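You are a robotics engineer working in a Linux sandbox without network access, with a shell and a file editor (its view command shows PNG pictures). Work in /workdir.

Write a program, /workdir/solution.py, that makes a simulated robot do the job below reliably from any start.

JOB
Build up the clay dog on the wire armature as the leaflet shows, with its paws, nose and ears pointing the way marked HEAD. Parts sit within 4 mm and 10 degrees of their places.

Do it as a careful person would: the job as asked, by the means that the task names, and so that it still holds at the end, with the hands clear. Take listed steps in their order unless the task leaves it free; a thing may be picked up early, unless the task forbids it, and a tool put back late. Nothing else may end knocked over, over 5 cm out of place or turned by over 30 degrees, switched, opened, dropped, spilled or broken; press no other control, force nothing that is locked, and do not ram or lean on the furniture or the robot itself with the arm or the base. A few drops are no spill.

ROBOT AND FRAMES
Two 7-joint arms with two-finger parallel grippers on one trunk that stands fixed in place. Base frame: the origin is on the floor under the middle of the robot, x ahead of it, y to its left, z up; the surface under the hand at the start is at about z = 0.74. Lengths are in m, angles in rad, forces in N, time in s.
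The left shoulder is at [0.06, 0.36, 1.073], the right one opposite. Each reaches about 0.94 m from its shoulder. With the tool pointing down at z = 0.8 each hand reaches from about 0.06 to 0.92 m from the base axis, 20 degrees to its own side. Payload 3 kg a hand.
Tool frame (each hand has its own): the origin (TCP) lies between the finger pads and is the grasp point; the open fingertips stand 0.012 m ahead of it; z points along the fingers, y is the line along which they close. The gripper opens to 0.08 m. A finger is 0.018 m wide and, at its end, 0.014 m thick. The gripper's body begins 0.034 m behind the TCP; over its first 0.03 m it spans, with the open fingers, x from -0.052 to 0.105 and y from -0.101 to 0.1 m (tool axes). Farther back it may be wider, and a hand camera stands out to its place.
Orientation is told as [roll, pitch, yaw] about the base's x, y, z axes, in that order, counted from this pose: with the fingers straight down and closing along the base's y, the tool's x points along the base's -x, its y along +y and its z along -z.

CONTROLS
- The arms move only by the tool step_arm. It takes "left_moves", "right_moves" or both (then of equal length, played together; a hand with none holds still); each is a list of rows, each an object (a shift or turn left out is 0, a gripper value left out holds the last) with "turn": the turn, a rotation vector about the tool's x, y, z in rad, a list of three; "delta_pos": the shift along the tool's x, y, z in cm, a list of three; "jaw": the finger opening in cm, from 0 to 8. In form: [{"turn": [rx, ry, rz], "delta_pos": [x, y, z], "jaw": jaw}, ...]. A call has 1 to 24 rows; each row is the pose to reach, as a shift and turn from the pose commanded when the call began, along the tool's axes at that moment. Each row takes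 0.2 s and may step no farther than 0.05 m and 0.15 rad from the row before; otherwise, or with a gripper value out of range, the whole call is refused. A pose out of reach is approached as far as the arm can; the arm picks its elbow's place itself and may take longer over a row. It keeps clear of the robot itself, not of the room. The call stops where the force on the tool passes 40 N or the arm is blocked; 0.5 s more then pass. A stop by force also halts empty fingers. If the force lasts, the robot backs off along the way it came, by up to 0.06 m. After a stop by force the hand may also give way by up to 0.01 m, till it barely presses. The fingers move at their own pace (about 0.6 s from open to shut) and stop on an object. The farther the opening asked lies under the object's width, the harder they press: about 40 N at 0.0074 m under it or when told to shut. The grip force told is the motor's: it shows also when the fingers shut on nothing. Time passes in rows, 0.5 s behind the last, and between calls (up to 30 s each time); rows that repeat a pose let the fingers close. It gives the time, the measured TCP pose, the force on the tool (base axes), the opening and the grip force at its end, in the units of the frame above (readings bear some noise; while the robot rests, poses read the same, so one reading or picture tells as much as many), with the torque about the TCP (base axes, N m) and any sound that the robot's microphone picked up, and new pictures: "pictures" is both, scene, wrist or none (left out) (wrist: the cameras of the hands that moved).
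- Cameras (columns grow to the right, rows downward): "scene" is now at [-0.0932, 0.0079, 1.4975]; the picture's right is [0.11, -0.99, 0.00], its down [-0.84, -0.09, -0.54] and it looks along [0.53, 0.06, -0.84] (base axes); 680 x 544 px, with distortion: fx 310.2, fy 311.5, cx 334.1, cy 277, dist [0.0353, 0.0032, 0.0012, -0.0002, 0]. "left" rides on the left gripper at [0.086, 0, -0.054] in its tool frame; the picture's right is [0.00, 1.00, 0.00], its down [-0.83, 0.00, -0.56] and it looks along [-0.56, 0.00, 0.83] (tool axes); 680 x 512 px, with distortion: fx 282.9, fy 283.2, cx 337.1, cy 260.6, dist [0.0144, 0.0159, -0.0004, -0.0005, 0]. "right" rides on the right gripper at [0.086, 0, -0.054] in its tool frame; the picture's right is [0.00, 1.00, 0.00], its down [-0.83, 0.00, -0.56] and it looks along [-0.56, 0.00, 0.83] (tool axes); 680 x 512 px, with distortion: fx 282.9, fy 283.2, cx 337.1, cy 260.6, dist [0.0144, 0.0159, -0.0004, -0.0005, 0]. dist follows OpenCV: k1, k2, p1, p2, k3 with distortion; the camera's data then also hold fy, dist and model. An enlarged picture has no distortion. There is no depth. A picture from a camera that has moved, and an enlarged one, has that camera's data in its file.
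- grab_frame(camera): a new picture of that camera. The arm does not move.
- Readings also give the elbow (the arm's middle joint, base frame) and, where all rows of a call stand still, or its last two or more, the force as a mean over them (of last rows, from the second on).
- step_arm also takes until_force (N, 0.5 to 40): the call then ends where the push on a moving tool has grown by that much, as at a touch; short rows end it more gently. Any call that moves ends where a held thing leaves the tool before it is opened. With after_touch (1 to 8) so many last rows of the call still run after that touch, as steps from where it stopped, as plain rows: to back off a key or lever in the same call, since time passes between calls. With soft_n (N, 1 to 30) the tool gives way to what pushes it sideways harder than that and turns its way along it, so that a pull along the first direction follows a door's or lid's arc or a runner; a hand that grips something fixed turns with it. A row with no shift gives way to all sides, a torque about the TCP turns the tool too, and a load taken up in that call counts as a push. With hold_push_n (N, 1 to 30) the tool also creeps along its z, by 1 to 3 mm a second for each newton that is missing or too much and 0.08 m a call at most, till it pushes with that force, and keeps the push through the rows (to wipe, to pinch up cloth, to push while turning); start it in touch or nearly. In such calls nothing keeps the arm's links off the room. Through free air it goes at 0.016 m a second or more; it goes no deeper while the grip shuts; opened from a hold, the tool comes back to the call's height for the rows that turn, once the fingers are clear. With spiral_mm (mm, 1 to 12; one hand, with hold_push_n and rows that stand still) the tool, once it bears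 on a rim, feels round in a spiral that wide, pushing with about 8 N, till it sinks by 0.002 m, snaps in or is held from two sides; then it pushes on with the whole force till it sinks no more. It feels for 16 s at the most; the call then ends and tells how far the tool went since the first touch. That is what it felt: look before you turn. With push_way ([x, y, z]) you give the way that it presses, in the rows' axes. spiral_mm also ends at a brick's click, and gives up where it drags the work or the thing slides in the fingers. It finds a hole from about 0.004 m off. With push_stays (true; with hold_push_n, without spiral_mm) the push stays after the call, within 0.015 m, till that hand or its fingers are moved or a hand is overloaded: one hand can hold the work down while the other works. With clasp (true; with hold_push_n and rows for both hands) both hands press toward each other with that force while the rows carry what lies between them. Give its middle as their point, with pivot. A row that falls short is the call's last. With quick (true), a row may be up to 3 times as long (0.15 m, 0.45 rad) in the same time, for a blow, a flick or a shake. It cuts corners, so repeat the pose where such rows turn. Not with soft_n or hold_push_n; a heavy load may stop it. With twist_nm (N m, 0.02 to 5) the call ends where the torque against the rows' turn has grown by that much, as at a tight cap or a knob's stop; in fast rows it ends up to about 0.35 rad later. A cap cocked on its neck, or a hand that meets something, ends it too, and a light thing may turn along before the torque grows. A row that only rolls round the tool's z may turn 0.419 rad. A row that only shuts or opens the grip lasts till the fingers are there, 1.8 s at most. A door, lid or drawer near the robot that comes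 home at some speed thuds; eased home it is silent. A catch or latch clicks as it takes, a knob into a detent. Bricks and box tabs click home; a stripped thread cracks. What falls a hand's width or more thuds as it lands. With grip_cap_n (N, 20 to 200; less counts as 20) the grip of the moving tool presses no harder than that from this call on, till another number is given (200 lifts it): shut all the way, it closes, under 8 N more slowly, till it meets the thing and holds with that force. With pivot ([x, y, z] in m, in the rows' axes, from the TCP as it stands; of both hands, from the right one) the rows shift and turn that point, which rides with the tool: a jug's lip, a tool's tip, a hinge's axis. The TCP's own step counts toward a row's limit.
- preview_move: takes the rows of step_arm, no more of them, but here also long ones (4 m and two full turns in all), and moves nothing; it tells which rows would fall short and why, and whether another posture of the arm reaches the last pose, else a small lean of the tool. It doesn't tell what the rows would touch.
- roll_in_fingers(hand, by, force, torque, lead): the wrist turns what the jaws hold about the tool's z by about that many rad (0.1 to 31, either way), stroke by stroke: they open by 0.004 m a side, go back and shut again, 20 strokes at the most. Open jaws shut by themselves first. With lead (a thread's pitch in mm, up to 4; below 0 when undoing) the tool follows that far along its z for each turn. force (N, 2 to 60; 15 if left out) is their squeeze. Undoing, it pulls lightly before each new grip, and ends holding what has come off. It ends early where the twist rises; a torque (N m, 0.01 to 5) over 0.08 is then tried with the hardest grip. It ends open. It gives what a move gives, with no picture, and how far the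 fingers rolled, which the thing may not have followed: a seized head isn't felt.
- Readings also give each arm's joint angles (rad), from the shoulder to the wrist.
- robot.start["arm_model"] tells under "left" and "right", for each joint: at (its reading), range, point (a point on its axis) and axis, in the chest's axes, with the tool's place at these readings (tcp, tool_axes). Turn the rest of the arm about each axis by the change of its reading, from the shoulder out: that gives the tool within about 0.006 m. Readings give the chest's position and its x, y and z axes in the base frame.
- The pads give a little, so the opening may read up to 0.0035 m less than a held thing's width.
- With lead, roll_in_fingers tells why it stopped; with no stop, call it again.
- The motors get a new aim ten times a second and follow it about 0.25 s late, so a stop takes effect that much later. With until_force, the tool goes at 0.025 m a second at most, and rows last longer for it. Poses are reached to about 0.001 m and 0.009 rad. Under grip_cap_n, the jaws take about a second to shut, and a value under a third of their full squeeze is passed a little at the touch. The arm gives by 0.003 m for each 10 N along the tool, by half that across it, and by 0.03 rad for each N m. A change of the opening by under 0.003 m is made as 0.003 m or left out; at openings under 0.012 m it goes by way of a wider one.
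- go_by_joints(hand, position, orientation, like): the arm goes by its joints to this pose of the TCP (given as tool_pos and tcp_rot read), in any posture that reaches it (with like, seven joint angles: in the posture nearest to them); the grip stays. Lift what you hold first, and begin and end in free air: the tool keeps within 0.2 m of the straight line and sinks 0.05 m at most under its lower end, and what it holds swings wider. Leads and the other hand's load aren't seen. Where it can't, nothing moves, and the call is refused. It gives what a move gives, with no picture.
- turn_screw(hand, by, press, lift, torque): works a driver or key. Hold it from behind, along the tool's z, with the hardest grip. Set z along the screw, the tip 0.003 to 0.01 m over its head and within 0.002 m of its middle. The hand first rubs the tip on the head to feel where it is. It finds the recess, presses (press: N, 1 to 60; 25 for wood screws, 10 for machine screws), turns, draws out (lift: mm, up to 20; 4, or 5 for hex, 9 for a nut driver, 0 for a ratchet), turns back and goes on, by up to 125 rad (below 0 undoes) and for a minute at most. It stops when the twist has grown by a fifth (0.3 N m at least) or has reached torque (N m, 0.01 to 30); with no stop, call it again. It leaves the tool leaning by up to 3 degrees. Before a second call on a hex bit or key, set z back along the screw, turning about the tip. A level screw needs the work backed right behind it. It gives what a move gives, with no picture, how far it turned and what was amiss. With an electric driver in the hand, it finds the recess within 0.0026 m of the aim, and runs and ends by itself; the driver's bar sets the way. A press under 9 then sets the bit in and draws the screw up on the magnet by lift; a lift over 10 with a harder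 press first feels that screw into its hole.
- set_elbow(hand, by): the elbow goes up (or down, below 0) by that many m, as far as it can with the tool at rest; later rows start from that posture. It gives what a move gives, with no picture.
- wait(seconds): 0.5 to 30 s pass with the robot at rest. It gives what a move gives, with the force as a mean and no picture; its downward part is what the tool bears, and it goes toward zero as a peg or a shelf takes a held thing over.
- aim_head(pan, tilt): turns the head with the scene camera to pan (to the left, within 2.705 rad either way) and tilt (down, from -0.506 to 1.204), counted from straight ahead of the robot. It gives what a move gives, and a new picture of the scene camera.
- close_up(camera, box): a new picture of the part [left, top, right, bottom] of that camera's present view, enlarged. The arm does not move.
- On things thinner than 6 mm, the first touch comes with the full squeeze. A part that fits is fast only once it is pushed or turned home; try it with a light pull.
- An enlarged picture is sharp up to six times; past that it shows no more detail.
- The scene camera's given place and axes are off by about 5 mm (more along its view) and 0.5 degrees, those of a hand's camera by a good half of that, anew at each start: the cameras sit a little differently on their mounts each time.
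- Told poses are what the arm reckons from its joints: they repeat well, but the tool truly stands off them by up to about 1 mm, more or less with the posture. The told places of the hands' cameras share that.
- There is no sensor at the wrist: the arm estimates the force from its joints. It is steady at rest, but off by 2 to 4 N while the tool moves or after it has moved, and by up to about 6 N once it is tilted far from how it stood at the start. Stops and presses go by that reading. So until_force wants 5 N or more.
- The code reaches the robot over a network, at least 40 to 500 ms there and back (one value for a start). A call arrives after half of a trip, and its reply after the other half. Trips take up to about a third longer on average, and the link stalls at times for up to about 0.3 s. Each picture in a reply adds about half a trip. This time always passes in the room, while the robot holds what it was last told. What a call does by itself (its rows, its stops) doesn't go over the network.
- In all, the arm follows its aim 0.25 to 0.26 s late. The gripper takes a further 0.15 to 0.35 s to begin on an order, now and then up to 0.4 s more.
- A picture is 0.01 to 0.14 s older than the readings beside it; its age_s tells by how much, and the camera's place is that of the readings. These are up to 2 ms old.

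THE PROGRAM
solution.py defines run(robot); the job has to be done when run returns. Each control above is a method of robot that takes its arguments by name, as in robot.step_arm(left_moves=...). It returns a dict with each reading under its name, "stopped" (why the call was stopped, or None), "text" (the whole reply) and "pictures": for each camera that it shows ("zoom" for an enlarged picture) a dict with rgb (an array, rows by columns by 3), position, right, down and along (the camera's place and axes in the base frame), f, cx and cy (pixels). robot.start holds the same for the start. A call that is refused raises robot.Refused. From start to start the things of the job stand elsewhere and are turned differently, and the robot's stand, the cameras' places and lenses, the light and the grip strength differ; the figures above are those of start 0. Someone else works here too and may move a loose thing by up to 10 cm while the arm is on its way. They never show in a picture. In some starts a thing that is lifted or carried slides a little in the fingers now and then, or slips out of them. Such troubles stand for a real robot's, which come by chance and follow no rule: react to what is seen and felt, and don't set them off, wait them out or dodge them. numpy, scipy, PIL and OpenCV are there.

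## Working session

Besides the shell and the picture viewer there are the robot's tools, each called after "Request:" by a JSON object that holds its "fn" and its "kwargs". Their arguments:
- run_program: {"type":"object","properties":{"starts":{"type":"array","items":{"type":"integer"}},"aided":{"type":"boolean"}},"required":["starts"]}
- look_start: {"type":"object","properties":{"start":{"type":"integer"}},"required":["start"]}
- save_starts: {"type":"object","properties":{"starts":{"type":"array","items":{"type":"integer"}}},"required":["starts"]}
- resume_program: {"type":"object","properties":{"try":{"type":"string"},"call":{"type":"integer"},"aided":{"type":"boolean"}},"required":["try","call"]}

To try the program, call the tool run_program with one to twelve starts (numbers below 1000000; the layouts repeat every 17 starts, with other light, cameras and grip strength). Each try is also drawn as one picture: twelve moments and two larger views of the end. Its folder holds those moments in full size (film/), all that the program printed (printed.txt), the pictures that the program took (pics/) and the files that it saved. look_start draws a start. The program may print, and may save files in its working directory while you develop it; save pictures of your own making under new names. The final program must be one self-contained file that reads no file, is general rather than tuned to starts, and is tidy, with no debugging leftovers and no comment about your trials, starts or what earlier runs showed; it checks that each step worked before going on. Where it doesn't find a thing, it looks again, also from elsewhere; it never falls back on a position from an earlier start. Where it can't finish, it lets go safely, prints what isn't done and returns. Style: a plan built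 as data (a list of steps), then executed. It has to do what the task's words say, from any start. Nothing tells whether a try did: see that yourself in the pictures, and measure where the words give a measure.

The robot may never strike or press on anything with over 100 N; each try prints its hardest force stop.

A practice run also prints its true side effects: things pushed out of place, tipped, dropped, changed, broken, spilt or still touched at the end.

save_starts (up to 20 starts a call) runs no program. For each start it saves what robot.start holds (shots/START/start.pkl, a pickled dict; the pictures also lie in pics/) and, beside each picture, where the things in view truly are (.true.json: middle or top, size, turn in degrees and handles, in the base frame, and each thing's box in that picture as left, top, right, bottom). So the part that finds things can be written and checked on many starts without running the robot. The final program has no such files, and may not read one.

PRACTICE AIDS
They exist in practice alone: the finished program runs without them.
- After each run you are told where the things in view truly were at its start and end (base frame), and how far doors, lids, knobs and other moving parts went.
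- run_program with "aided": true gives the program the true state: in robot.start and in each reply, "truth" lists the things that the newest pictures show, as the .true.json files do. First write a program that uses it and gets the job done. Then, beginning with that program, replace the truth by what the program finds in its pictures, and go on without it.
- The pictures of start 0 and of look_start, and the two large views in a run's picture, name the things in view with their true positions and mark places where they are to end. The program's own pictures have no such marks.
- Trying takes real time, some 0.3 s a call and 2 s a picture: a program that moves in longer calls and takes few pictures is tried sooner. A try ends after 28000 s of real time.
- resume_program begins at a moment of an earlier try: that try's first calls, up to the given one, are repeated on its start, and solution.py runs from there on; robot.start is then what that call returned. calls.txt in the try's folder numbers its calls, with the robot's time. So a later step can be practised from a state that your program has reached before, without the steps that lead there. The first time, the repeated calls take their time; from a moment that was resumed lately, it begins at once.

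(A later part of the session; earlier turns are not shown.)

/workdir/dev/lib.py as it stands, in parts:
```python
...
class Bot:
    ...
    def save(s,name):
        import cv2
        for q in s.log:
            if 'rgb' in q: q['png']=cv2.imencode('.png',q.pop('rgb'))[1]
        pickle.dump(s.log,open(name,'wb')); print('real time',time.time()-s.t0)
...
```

View /workdir/runs/029_start271/film.png

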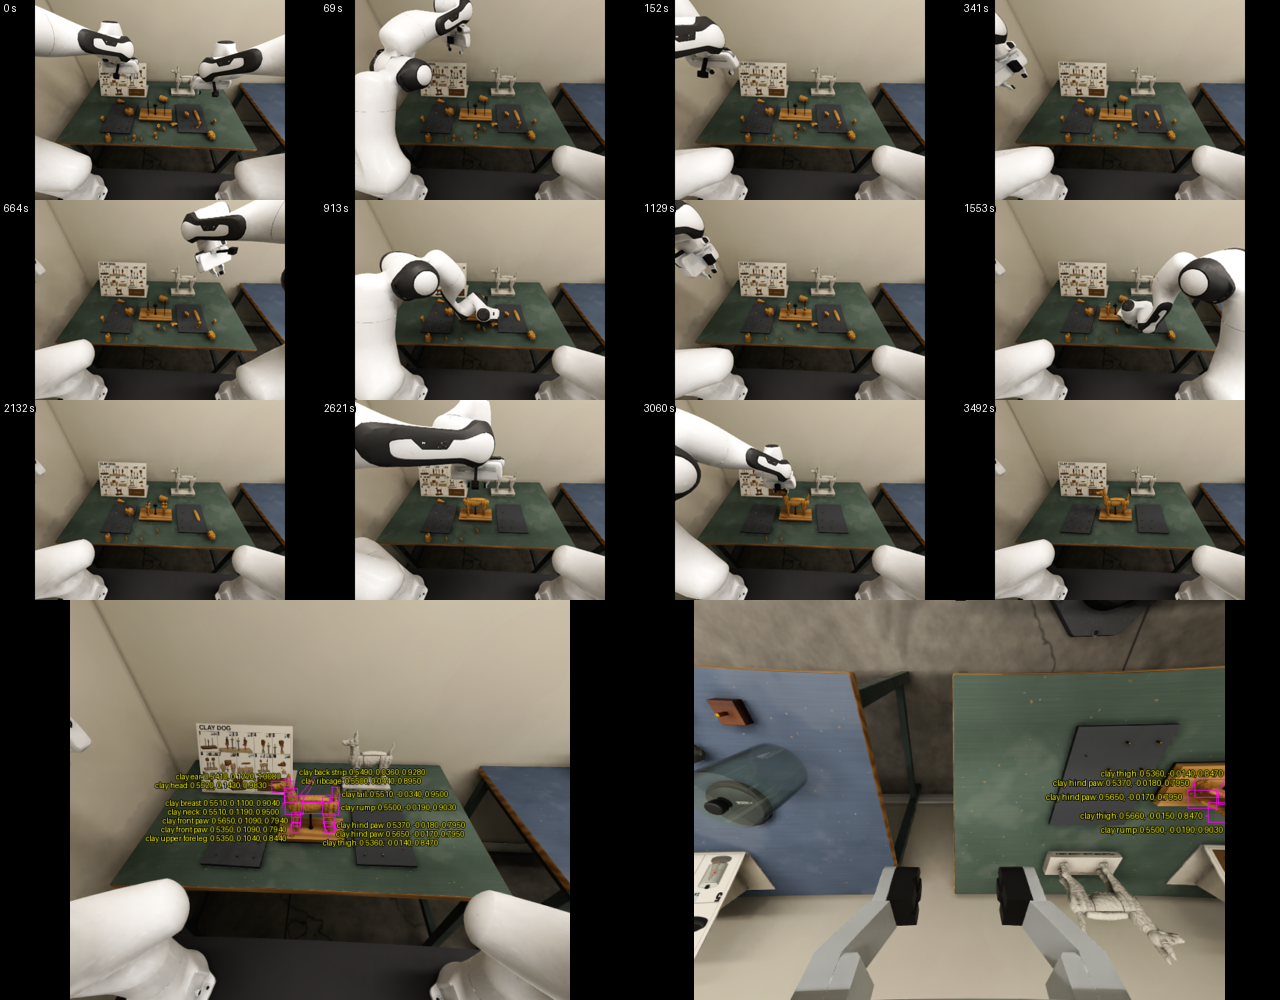

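Request:
{"fn": "run_program", "kwargs": {"starts": [281,282,283,284,285,286,287,288,289,290]}}

```text
start 281: the program ran to its end; ended at 3289 s after 1984 calls; force stops 0; side effects: none; picture: runs/030_start281/film.png
truly, at the start (base frame, m): clay front paw middle [0.713, 0.268, 0.766], turned -77.0 degrees; clay front paw middle [0.33, 0.005, 0.766], turned -137.0 degrees; clay hind paw middle [0.341, -0.244, 0.767], turned -59.0 degrees; clay hind paw middle [0.456, -0.262, 0.779], turned 167.0 degrees; clay upper foreleg middle [0.364, 0.236, 0.75], turned -92.0 degrees; clay upper foreleg middle [0.487, 0.413, 0.776], turned 163.0 degrees; clay thigh middle [0.441, -0.046, 0.765], turned 67.0 degrees; clay thigh middle [0.412, -0.369, 0.751], turned 15.0 degrees; clay breast middle [0.397, 0.092, 0.776], turned -115.0 degrees; clay rump middle [0.59, -0.322, 0.783], turned -47.0 degrees; clay ribcage middle [0.721, -0.216, 0.773], turned 35.0 degrees; clay back strip middle [0.689, 0.03, 0.748], turned -37.0 degrees; clay neck middle [0.423, 0.181, 0.77], turned 124.0 degrees; clay tail middle [0.604, -0.104, 0.77], turned -17.0 degrees; clay head middle [0.591, 0.446, 0.767], turned 137.0 degrees; clay ear middle [0.687, 0.347, 0.755], turned -174.0 degrees
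truly, at the end (base frame, m): clay front paw middle [0.536, 0.109, 0.794], turned -89.0 degrees; clay hind paw middle [0.565, -0.018, 0.795], turned -90.0 degrees; clay hind paw middle [0.535, -0.018, 0.795], turned -93.0 degrees; clay upper foreleg middle [0.535, 0.103, 0.844], turned -89.0 degrees; clay upper foreleg middle [0.565, 0.103, 0.844], turned -90.0 degrees; clay thigh middle [0.565, -0.015, 0.847], turned -90.0 degrees; clay thigh middle [0.535, -0.014, 0.847], turned -93.0 degrees; clay breast middle [0.55, 0.11, 0.904], turned -90.0 degrees; clay rump middle [0.55, -0.018, 0.903], turned -89.0 degrees; clay ribcage middle [0.55, 0.044, 0.895], turned -91.0 degrees; clay back strip middle [0.55, 0.036, 0.928], turned -89.0 degrees; clay neck middle [0.551, 0.118, 0.95], turned -91.0 degrees; clay tail middle [0.55, -0.033, 0.95], turned -90.0 degrees; clay head middle [0.552, 0.142, 0.983], turned -91.0 degrees; clay ear middle [0.541, 0.121, 1.008], turned -90.0 degrees; clay ear middle [0.562, 0.121, 1.008], turned -88.0 degrees
Trying again, as the fingers missed the upper foreleg.
Trying again, as the fingers missed the thigh.
The dog is built.

start 282: the program ran to its end; ended at 2727 s after 1679 calls; force stops 0; side effects: none; picture: runs/030_start282/film.png
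truly, at the start (base frame, m): clay front paw middle [0.341, 0.157, 0.766], turned -173.0 degrees; clay front paw middle [0.355, 0.307, 0.766], turned 35.0 degrees; clay hind paw middle [0.363, -0.192, 0.767], turned -84.0 degrees; clay hind paw middle [0.481, -0.324, 0.779], turned -107.0 degrees; clay upper foreleg middle [0.342, -0.063, 0.764], turned 165.0 degrees; clay upper foreleg middle [0.648, 0.366, 0.776], turned -174.0 degrees; clay thigh middle [0.411, -0.126, 0.765], turned 17.0 degrees; clay thigh middle [0.596, -0.406, 0.765], turned 59.0 degrees; clay breast middle [0.438, 0.061, 0.776], turned 120.0 degrees; clay rump middle [0.554, -0.281, 0.783], turned -2.0 degrees; clay ribcage middle [0.645, -0.2, 0.785], turned 136.0 degrees; clay back strip middle [0.719, -0.317, 0.748], turned 125.0 degrees; clay neck middle [0.51, 0.323, 0.782], turned 93.0 degrees; clay tail middle [0.648, -0.129, 0.77], turned 124.0 degrees; clay head middle [0.344, 0.09, 0.759], turned 50.0 degrees; clay ear middle [0.688, 0.201, 0.755], turned -171.0 degrees
truly, at the end (base frame, m): clay front paw middle [0.565, 0.06, 0.794], turned -92.0 degrees; clay front paw middle [0.536, 0.059, 0.794], turned -87.0 degrees; clay hind paw middle [0.535, -0.068, 0.795], turned -90.0 degrees; clay hind paw middle [0.564, -0.068, 0.795], turned -93.0 degrees; clay upper foreleg middle [0.535, 0.054, 0.844], turned -89.0 degrees; clay thigh middle [0.565, -0.065, 0.847], turned -90.0 degrees; clay thigh middle [0.535, -0.064, 0.847], turned -90.0 degrees; clay breast middle [0.55, 0.06, 0.904], turned -90.0 degrees; clay rump middle [0.549, -0.069, 0.903], turned -90.0 degrees; clay ribcage middle [0.55, -0.006, 0.895], turned -90.0 degrees; clay back strip middle [0.55, -0.015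, 0.928], turned -90.0 degrees; clay neck middle [0.55, 0.068, 0.95], turned -90.0 degrees; clay tail middle [0.55, -0.084, 0.95], turned -90.0 degrees; clay head middle [0.55, 0.091, 0.983], turned -90.0 degrees; clay ear middle [0.56, 0.071, 1.008], turned -87.0 degrees; clay ear middle [0.539, 0.07, 1.008], turned -87.0 degrees
Trying again, as the hind paw slipped.
Trying again, as the back strip has shifted in the fingers.
Trying again, as the back strip slipped.
The dog is built.

start 283: the program ran to its end; ended at 2796 s after 1639 calls; force stops 0; side effects: none; picture: runs/030_start283/film.png
truly, at the start (base frame, m): clay front paw middle [0.496, -0.09, 0.766], turned 166.0 degrees; clay front paw middle [0.481, 0.052, 0.766], turned 37.0 degrees; clay hind paw middle [0.446, -0.105, 0.767], turned -78.0 degrees; clay hind paw middle [0.493, -0.262, 0.779], turned 68.0 degrees; clay upper foreleg middle [0.744, 0.257, 0.776], turned 140.0 degrees; clay upper foreleg middle [0.493, 0.198, 0.764], turned -25.0 degrees; clay thigh middle [0.638, -0.357, 0.751], turned -1.0 degrees; clay thigh middle [0.538, 0.021, 0.765], turned 2.0 degrees; clay breast middle [0.765, 0.164, 0.776], turned -27.0 degrees; clay rump middle [0.52, -0.392, 0.771], turned -159.0 degrees; clay ribcage middle [0.753, -0.082, 0.773], turned -102.0 degrees; clay back strip middle [0.656, -0.319, 0.76], turned -81.0 degrees; clay neck middle [0.675, 0.47, 0.776], turned 109.0 degrees; clay tail middle [0.478, -0.013, 0.77], turned -58.0 degrees; clay head middle [0.626, 0.264, 0.771], turned -179.0 degrees; clay ear middle [0.608, 0.443, 0.767], turned 144.0 degrees
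truly, at the end (base frame, m): clay front paw middle [0.636, 0.11, 0.794], turned -90.0 degrees; clay front paw middle [0.665, 0.109, 0.794], turned -94.0 degrees; clay hind paw middle [0.635, -0.018, 0.795], turned -91.0 degrees; clay hind paw middle [0.664, -0.018, 0.795], turned -90.0 degrees; clay upper foreleg middle [0.664, 0.104, 0.844], turned -90.0 degrees; clay upper foreleg middle [0.635, 0.103, 0.844], turned -89.0 degrees; clay thigh middle [0.636, -0.015, 0.847], turned -91.0 degrees; clay thigh middle [0.664, -0.014, 0.847], turned -91.0 degrees; clay breast middle [0.649, 0.11, 0.904], turned -90.0 degrees; clay rump middle [0.65, -0.018, 0.903], turned -91.0 degrees; clay ribcage middle [0.65, 0.044, 0.895], turned -90.0 degrees; clay back strip middle [0.65, 0.036, 0.928], turned -90.0 degrees; clay neck middle [0.649, 0.119, 0.95], turned -89.0 degrees; clay tail middle [0.649, -0.033, 0.95], turned -90.0 degrees; clay head middle [0.649, 0.143, 0.983], turned -91.0 degrees; clay ear middle [0.638, 0.123, 1.008], turned -90.0 degrees
The dog is built.

start 284: the program ran to its end; ended at 2945 s after 1573 calls; force stops 0; side effects: none; picture: runs/030_start284/film.png
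truly, at the start (base frame, m): clay front paw middle [0.432, 0.091, 0.766], turned 142.0 degrees; clay front paw middle [0.408, 0.185, 0.766], turned -13.0 degrees; clay hind paw middle [0.513, -0.139, 0.767], turned -164.0 degrees; clay hind paw middle [0.398, -0.18, 0.767], turned 155.0 degrees; clay upper foreleg middle [0.519, 0.369, 0.776], turned 173.0 degrees; clay upper foreleg middle [0.587, 0.175, 0.776], turned 126.0 degrees; clay thigh middle [0.489, -0.409, 0.765], turned -89.0 degrees; clay thigh middle [0.715, -0.021, 0.765], turned 83.0 degrees; clay breast middle [0.452, -0.057, 0.776], turned -141.0 degrees; clay rump middle [0.764, -0.171, 0.771], turned 30.0 degrees; clay ribcage middle [0.573, -0.318, 0.785], turned -126.0 degrees; clay back strip middle [0.697, -0.315, 0.76], turned -74.0 degrees; clay neck middle [0.381, 0.35, 0.755], turned 75.0 degrees; clay tail middle [0.643, -0.418, 0.77], turned -24.0 degrees; clay head middle [0.724, 0.279, 0.769], turned -39.0 degrees; clay ear middle [0.52, 0.138, 0.755], turned 111.0 degrees
truly, at the end (base frame, m): clay front paw middle [0.615, 0.059, 0.794], turned -91.0 degrees; clay front paw middle [0.586, 0.059, 0.794], turned -88.0 degrees; clay hind paw middle [0.615, -0.067, 0.795], turned -90.0 degrees; clay hind paw middle [0.585, -0.069, 0.795], turned -91.0 degrees; clay upper foreleg middle [0.615, 0.054, 0.844], turned -90.0 degrees; clay upper foreleg middle [0.585, 0.054, 0.844], turned -90.0 degrees; clay thigh middle [0.615, -0.064, 0.847], turned -90.0 degrees; clay thigh middle [0.586, -0.064, 0.847], turned -92.0 degrees; clay breast middle [0.6, 0.06, 0.904], turned -90.0 degrees; clay rump middle [0.6, -0.069, 0.903], turned -91.0 degrees; clay ribcage middle [0.6,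 -0.006, 0.895], turned -91.0 degrees; clay back strip middle [0.601, -0.014, 0.928], turned -91.0 degrees; clay neck middle [0.6, 0.068, 0.95], turned -89.0 degrees; clay tail middle [0.6, -0.084, 0.95], turned -90.0 degrees; clay head middle [0.599, 0.091, 0.983], turned -89.0 degrees; clay ear middle [0.588, 0.07, 1.008], turned -93.0 degrees
The dog is built.

start 285: the program ran to its end; ended at 2590 s after 1617 calls; force stops 0; side effects: none; picture: runs/030_start285/film.png
truly, at the start (base frame, m): clay front paw middle [0.36, 0.199, 0.766], turned -132.0 degrees; clay front paw middle [0.302, 0.137, 0.766], turned -28.0 degrees; clay hind paw middle [0.376, 0.113, 0.767], turned -3.0 degrees; clay hind paw middle [0.341, -0.041, 0.767], turned -12.0 degrees; clay upper foreleg middle [0.61, 0.435, 0.776], turned -90.0 degrees; clay upper foreleg middle [0.625, 0.164, 0.764], turned -60.0 degrees; clay thigh middle [0.295, 0.013, 0.765], turned 76.0 degrees; clay thigh middle [0.668, -0.122, 0.765], turned 95.0 degrees; clay breast middle [0.654, 0.07, 0.776], turned 119.0 degrees; clay rump middle [0.559, -0.299, 0.783], turned -122.0 degrees; clay ribcage middle [0.423, -0.204, 0.785], turned -28.0 degrees; clay back strip middle [0.411, -0.343, 0.748], turned 33.0 degrees; clay neck middle [0.451, 0.511, 0.755], turned 139.0 degrees; clay tail middle [0.4, 0.054, 0.77], turned -169.0 degrees; clay head middle [0.534, 0.517, 0.759], turned 12.0 degrees; clay ear middle [0.553, 0.394, 0.767], turned -2.0 degrees
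truly, at the end (base frame, m): clay front paw middle [0.514, 0.159, 0.794], turned -90.0 degrees; clay front paw middle [0.486, 0.159, 0.794], turned -89.0 degrees; clay hind paw middle [0.486, 0.032, 0.795], turned -92.0 degrees; clay hind paw middle [0.515, 0.033, 0.795], turned -91.0 degrees; clay upper foreleg middle [0.514, 0.153, 0.844], turned -89.0 degrees; clay upper foreleg middle [0.485, 0.155, 0.844], turned -89.0 degrees; clay thigh middle [0.486, 0.035, 0.847], turned -91.0 degrees; clay breast middle [0.5, 0.16, 0.904], turned -90.0 degrees; clay rump middle [0.5, 0.032, 0.903], turned -92.0 degrees; clay ribcage middle [0.5, 0.094, 0.895], turned -91.0 degrees; clay back strip middle [0.5, 0.086, 0.928], turned -90.0 degrees; clay neck middle [0.5, 0.169, 0.95], turned -90.0 degrees; clay tail middle [0.499, 0.017, 0.95], turned -92.0 degrees; clay head middle [0.5, 0.193, 0.983], turned -90.0 degrees; clay ear middle [0.49, 0.173, 1.008], turned -91.0 degrees; clay ear middle [0.511, 0.173, 1.008], turned -84.0 degrees
Trying again, as the fingers missed the breast.
The dog is built.

start 286: the program ran to its end; ended at 2684 s after 1648 calls; force stops 0; side effects: none; picture: runs/030_start286/film.png
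truly, at the start (base frame, m): clay front paw middle [0.426, 0.147, 0.766], turned -173.0 degrees; clay front paw middle [0.352, 0.015, 0.766], turned 143.0 degrees; clay hind paw middle [0.639, 0.067, 0.767], turned 69.0 degrees; clay hind paw middle [0.426, 0.092, 0.767], turned -126.0 degrees; clay upper foreleg middle [0.362, -0.042, 0.764], turned 98.0 degrees; clay upper foreleg middle [0.714, 0.071, 0.764], turned 30.0 degrees; clay thigh middle [0.357, -0.253, 0.765], turned -165.0 degrees; clay thigh middle [0.43, -0.05, 0.765], turned -2.0 degrees; clay breast middle [0.341, 0.321, 0.776], turned -46.0 degrees; clay rump middle [0.682, -0.112, 0.777], turned 85.0 degrees; clay ribcage middle [0.736, -0.027, 0.773], turned 0.0 degrees; clay back strip middle [0.702, -0.198, 0.755], turned -170.0 degrees; clay neck middle [0.707, 0.19, 0.77], turned -145.0 degrees; clay tail middle [0.706, -0.249, 0.77], turned 169.0 degrees; clay head middle [0.696, 0.373, 0.759], turned 30.0 degrees; clay ear middle [0.35, 0.196, 0.755], turned 0.0 degrees
truly, at the end (base frame, m): clay front paw middle [0.536, 0.108, 0.794], turned -87.0 degrees; clay hind paw middle [0.535, -0.018, 0.795], turned -90.0 degrees; clay hind paw middle [0.564, -0.019, 0.795], turned -91.0 degrees; clay upper foreleg middle [0.535, 0.103, 0.844], turned -91.0 degrees; clay upper foreleg middle [0.564, 0.103, 0.844], turned -86.0 degrees; clay thigh middle [0.565, -0.015, 0.847], turned -92.0 degrees; clay thigh middle [0.535, -0.015, 0.847], turned -89.0 degrees; clay breast middle [0.549, 0.11, 0.904], turned -89.0 degrees; clay rump middle [0.55, -0.018, 0.903], turned -90.0 degrees; clay ribcage middle [0.55, 0.044, 0.895], turned -88.0 degrees; clay back strip middle [0.551, 0.035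, 0.928], turned -88.0 degrees; clay neck middle [0.549, 0.118, 0.95], turned -89.0 degrees; clay tail middle [0.55, -0.034, 0.95], turned -91.0 degrees; clay head middle [0.549, 0.141, 0.983], turned -89.0 degrees; clay ear middle [0.56, 0.121, 1.008], turned -87.0 degrees; clay ear middle [0.538, 0.121, 1.008], turned -89.0 degrees
Trying again, as the thigh slipped.
Trying again, as the ribcage slipped.
The dog is built.

start 287: the program ran to its end; ended at 3061 s after 1730 calls; force stops 0; side effects: none; picture: runs/030_start287/film.png
truly, at the start (base frame, m): clay front paw middle [0.46, -0.095, 0.766], turned -162.0 degrees; clay front paw middle [0.723, 0.219, 0.766], turned 147.0 degrees; clay hind paw middle [0.463, 0.107, 0.767], turned 121.0 degrees; clay hind paw middle [0.642, -0.231, 0.779], turned 165.0 degrees; clay upper foreleg middle [0.386, 0.429, 0.75], turned 75.0 degrees; clay upper foreleg middle [0.717, 0.053, 0.764], turned -119.0 degrees; clay thigh middle [0.526, -0.315, 0.777], turned -74.0 degrees; clay thigh middle [0.387, -0.15, 0.765], turned -170.0 degrees; clay breast middle [0.687, -0.068, 0.776], turned -15.0 degrees; clay rump middle [0.551, -0.43, 0.771], turned 118.0 degrees; clay ribcage middle [0.358, -0.054, 0.773], turned -149.0 degrees; clay back strip middle [0.441, -0.437, 0.748], turned 148.0 degrees; clay neck middle [0.388, 0.047, 0.77], turned -15.0 degrees; clay tail middle [0.36, -0.373, 0.77], turned -127.0 degrees; clay head middle [0.58, 0.392, 0.771], turned 140.0 degrees; clay ear middle [0.46, 0.356, 0.767], turned -55.0 degrees
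truly, at the end (base frame, m): clay front paw middle [0.564, 0.059, 0.794], turned -88.0 degrees; clay front paw middle [0.536, 0.06, 0.794], turned -94.0 degrees; clay hind paw middle [0.536, -0.068, 0.795], turned -91.0 degrees; clay hind paw middle [0.564, -0.067, 0.795], turned -93.0 degrees; clay upper foreleg middle [0.565, 0.054, 0.844], turned -89.0 degrees; clay upper foreleg middle [0.535, 0.053, 0.844], turned -90.0 degrees; clay thigh middle [0.565, -0.064, 0.847], turned -92.0 degrees; clay thigh middle [0.535, -0.065, 0.847], turned -91.0 degrees; clay breast middle [0.549, 0.06, 0.904], turned -90.0 degrees; clay rump middle [0.55, -0.068, 0.903], turned -90.0 degrees; clay ribcage middle [0.55, -0.006, 0.895], turned -90.0 degrees; clay back strip middle [0.549, -0.014, 0.928], turned -90.0 degrees; clay neck middle [0.55, 0.068, 0.95], turned -90.0 degrees; clay tail middle [0.55, -0.083, 0.95], turned -89.0 degrees; clay head middle [0.549, 0.091, 0.983], turned -90.0 degrees; clay ear middle [0.538, 0.07, 1.008], turned -88.0 degrees
The dog is built.

start 288: the program ran to its end; ended at 3145 s after 1785 calls; force stops 0; side effects: none; picture: runs/030_start288/film.png
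truly, at the start (base frame, m): clay front paw middle [0.343, 0.183, 0.766], turned -55.0 degrees; clay front paw middle [0.365, 0.041, 0.766], turned 33.0 degrees; clay hind paw middle [0.495, -0.381, 0.767], turned 175.0 degrees; clay hind paw middle [0.454, -0.261, 0.779], turned -53.0 degrees; clay upper foreleg middle [0.43, 0.024, 0.764], turned -5.0 degrees; clay upper foreleg middle [0.489, 0.443, 0.764], turned 6.0 degrees; clay thigh middle [0.541, -0.185, 0.777], turned 42.0 degrees; clay thigh middle [0.473, -0.088, 0.751], turned -151.0 degrees; clay breast middle [0.558, 0.259, 0.788], turned -92.0 degrees; clay rump middle [0.379, -0.332, 0.771], turned -168.0 degrees; clay ribcage middle [0.718, -0.01, 0.773], turned -117.0 degrees; clay back strip middle [0.559, -0.27, 0.76], turned -172.0 degrees; clay neck middle [0.341, 0.354, 0.77], turned -179.0 degrees; clay tail middle [0.419, -0.017, 0.77], turned 131.0 degrees; clay head middle [0.696, 0.363, 0.759], turned 82.0 degrees; clay ear middle [0.344, 0.137, 0.755], turned -171.0 degrees
truly, at the end (base frame, m): clay front paw middle [0.565, 0.11, 0.794], turned -89.0 degrees; clay front paw middle [0.536, 0.109, 0.794], turned -90.0 degrees; clay hind paw middle [0.535, -0.018, 0.795], turned -92.0 degrees; clay hind paw middle [0.564, -0.017, 0.795], turned -88.0 degrees; clay upper foreleg middle [0.565, 0.104, 0.844], turned -87.0 degrees; clay upper foreleg middle [0.536, 0.104, 0.844], turned -90.0 degrees; clay thigh middle [0.565, -0.015, 0.847], turned -91.0 degrees; clay thigh middle [0.535, -0.015, 0.847], turned -90.0 degrees; clay breast middle [0.55, 0.11, 0.904], turned -90.0 degrees; clay rump middle [0.551, -0.018, 0.903], turned -89.0 degrees; clay ribcage middle [0.549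, 0.044, 0.895], turned -91.0 degrees; clay back strip middle [0.549, 0.035, 0.928], turned -90.0 degrees; clay neck middle [0.55, 0.118, 0.95], turned -90.0 degrees; clay tail middle [0.551, -0.033, 0.95], turned -90.0 degrees; clay head middle [0.55, 0.142, 0.983], turned -88.0 degrees; clay ear middle [0.561, 0.122, 1.008], turned -91.0 degrees
Trying again, as the thigh has shifted in the fingers.
The dog is built.

start 289: the program ran to its end; ended at 3565 s after 1936 calls; force stops 0; side effects: none; picture: runs/030_start289/film.png
truly, at the start (base frame, m): clay front paw middle [0.402, 0.099, 0.766], turned -36.0 degrees; clay front paw middle [0.385, 0.021, 0.766], turned 137.0 degrees; clay hind paw middle [0.294, -0.269, 0.767], turned -129.0 degrees; clay hind paw middle [0.299, -0.046, 0.767], turned -149.0 degrees; clay upper foreleg middle [0.6, 0.303, 0.776], turned 58.0 degrees; clay upper foreleg middle [0.515, 0.216, 0.776], turned -105.0 degrees; clay thigh middle [0.461, -0.399, 0.765], turned 131.0 degrees; clay thigh middle [0.485, -0.209, 0.777], turned -52.0 degrees; clay breast middle [0.587, 0.206, 0.788], turned -90.0 degrees; clay rump middle [0.619, -0.065, 0.771], turned -86.0 degrees; clay ribcage middle [0.406, -0.115, 0.764], turned -5.0 degrees; clay back strip middle [0.584, -0.363, 0.76], turned 112.0 degrees; clay neck middle [0.589, 0.425, 0.755], turned -170.0 degrees; clay tail middle [0.585, -0.25, 0.782], turned -23.0 degrees; clay head middle [0.391, 0.247, 0.766], turned -159.0 degrees; clay ear middle [0.525, 0.382, 0.755], turned -165.0 degrees
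truly, at the end (base frame, m): clay front paw middle [0.485, 0.06, 0.794], turned -87.0 degrees; clay front paw middle [0.514, 0.06, 0.794], turned -89.0 degrees; clay hind paw middle [0.485, -0.068, 0.795], turned -88.0 degrees; clay hind paw middle [0.514, -0.068, 0.795], turned -90.0 degrees; clay upper foreleg middle [0.485, 0.054, 0.844], turned -90.0 degrees; clay upper foreleg middle [0.514, 0.054, 0.844], turned -89.0 degrees; clay thigh middle [0.515, -0.064, 0.847], turned -91.0 degrees; clay thigh middle [0.486, -0.065, 0.847], turned -90.0 degrees; clay breast middle [0.5, 0.06, 0.904], turned -90.0 degrees; clay rump middle [0.5, -0.068, 0.903], turned -89.0 degrees; clay ribcage middle [0.501, -0.006, 0.895], turned -90.0 degrees; clay back strip middle [0.5, -0.014, 0.928], turned -90.0 degrees; clay neck middle [0.5, 0.068, 0.95], turned -90.0 degrees; clay tail middle [0.5, -0.083, 0.95], turned -89.0 degrees; clay head middle [0.5, 0.091, 0.983], turned -91.0 degrees; clay ear middle [0.51, 0.07, 1.008], turned -90.0 degrees
The dog is built.

start 290: the program ran to its end; ended at 3448 s after 1728 calls; force stops 0; side effects: none; picture: runs/030_start290/film.png
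truly, at the start (base frame, m): clay front paw middle [0.303, 0.361, 0.766], turned -6.0 degrees; clay front paw middle [0.368, 0.061, 0.766], turned 87.0 degrees; clay hind paw middle [0.606, -0.345, 0.779], turned 128.0 degrees; clay hind paw middle [0.557, -0.411, 0.767], turned 89.0 degrees; clay upper foreleg middle [0.615, -0.006, 0.764], turned 75.0 degrees; clay upper foreleg middle [0.501, 0.414, 0.75], turned 33.0 degrees; clay thigh middle [0.659, -0.248, 0.765], turned 81.0 degrees; clay thigh middle [0.422, -0.426, 0.765], turned -86.0 degrees; clay breast middle [0.617, 0.119, 0.776], turned -123.0 degrees; clay rump middle [0.564, -0.197, 0.783], turned -118.0 degrees; clay ribcage middle [0.357, -0.066, 0.773], turned -116.0 degrees; clay back strip middle [0.649, -0.099, 0.748], turned -114.0 degrees; clay neck middle [0.665, 0.267, 0.77], turned -171.0 degrees; clay tail middle [0.28, -0.21, 0.77], turned -152.0 degrees; clay head middle [0.413, 0.407, 0.759], turned -1.0 degrees; clay ear middle [0.3, 0.197, 0.755], turned 73.0 degrees
truly, at the end (base frame, m): clay front paw middle [0.486, 0.059, 0.794], turned -92.0 degrees; clay hind paw middle [0.514, -0.068, 0.795], turned -90.0 degrees; clay hind paw middle [0.485, -0.068, 0.795], turned -90.0 degrees; clay upper foreleg middle [0.485, 0.054, 0.844], turned -88.0 degrees; clay upper foreleg middle [0.515, 0.054, 0.844], turned -87.0 degrees; clay thigh middle [0.486, -0.064, 0.847], turned -90.0 degrees; clay thigh middle [0.515, -0.064, 0.847], turned -90.0 degrees; clay breast middle [0.5, 0.06, 0.904], turned -90.0 degrees; clay rump middle [0.499, -0.068, 0.903], turned -89.0 degrees; clay ribcage middle [0.5, -0.006, 0.895], turned -91.0 degrees; clay back strip middle [0.499,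 -0.014, 0.928], turned -90.0 degrees; clay neck middle [0.501, 0.068, 0.95], turned -90.0 degrees; clay tail middle [0.5, -0.083, 0.95], turned -87.0 degrees; clay head middle [0.501, 0.092, 0.983], turned -89.0 degrees; clay ear middle [0.511, 0.071, 1.008], turned -92.0 degrees; clay ear middle [0.491, 0.071, 1.008], turned -88.0 degrees
Trying again, as the fingers missed the rump.
Trying again, as the back strip has shifted in the fingers.
The dog is built.
```

```bash
cd /workdir; ls runs/030_start281/pics | tail -16; ls runs/030_start281/pics | wc -l; cat runs/030_start281/pics/$(ls runs/030_start281/pics | grep json | tail -1); tail -30 runs/030_start281/calls.txt | cut -c1-150
```

```text
976_zoom.json
976_zoom.png
979_zoom.json
979_zoom.png
983_zoom.json
983_zoom.png
986_zoom.json
986_zoom.png
989_zoom.json
989_zoom.png
992_zoom.json
992_zoom.png
995_zoom.json
995_zoom.png
999_zoom.json
999_zoom.png
994
{"position": [0.4125, 0.1534, 1.2289], "right": [1.0, 0.0033, -0.0001], "down": [0.0024, -0.717, 0.6971], "along": [0.0022, -0.6971, -0.717], "f": 1688.3, "cx": 346.3, "cy": 146.9, "age_s": 0.043}1955 3246.5 s close_up
1956 3249.1 s go_by_joints
1957 3251.8 s go_by_joints
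1958 3253.4 s step_arm
1959 3254.4 s step_arm
1960 3256.3 s step_arm
1961 3257.5 s step_arm
1962 3258.5 s wait
1963 3259.9 s step_arm
1964 3261.4 s step_arm
1965 3262.5 s go_by_joints
1966 3263.6 s wait
1967 3263.7 s close_up
1968 3266.2 s go_by_joints
1969 3267.2 s wait
1970 3267.3 s close_up
1971 3270.2 s go_by_joints
1972 3271.3 s wait
1973 3271.5 s close_up
1974 3272.9 s go_by_joints
1975 3274.0 s wait
1976 3274.1 s close_up
1977 3277.2 s go_by_joints
1978 3279.9 s go_by_joints
1979 3280.9 s wait
1980 3281.0 s close_up
1981 3284.9 s go_by_joints
1982 3285.9 s wait
1983 3286.0 s close_up
1984 3289.1 s go_by_joints
```

```bash
cd /workdir; python3 - <<'EOF'
from PIL import Image, ImageDraw
import glob,re
W=Image.new('RGB',(5*330,2*400),'white')
for k,n in enumerate(range(281,291)):
    f=sorted(glob.glob(f'runs/030_start{n}/film/*.png'))[-1]
    im=Image.open(f).convert('RGB'); 
    if k==0: print(im.size)
    w,h=im.size
    c=im.crop((int(w*.36),int(h*.36),int(w*.66),int(h*.36)+int(w*.30*400/330))).resize((330,400),Image.LANCZOS)
    ImageDraw.Draw(c).text((4,4),str(n),fill='yellow')
    W.paste(c,((k%5)*330,(k//5)*400))
W.save('v/end030_scene.png')
W=Image.new('RGB',(6*270,5*230),'white')
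for half in (0,1):
  for k,n in enumerate(range(281+5*half,286+5*half)):
    fs=sorted(glob.glob(f'runs/030_start{n}/pics/*_zoom.png'),key=lambda s:int(re.search(r'/(\d+)_zoom',s)[1]))[-6:]
    for j,f in enumerate(fs):
        im=Image.open(f).convert('RGB'); im.thumbnail((268,228)); ImageDraw.Draw(im).text((4,4),str(n),fill='yellow')
        W.paste(im,(j*270,k*230))
  W.save(f'v/end030_zoom{half}.png')
EOF
```

```text
(640, 400)
```

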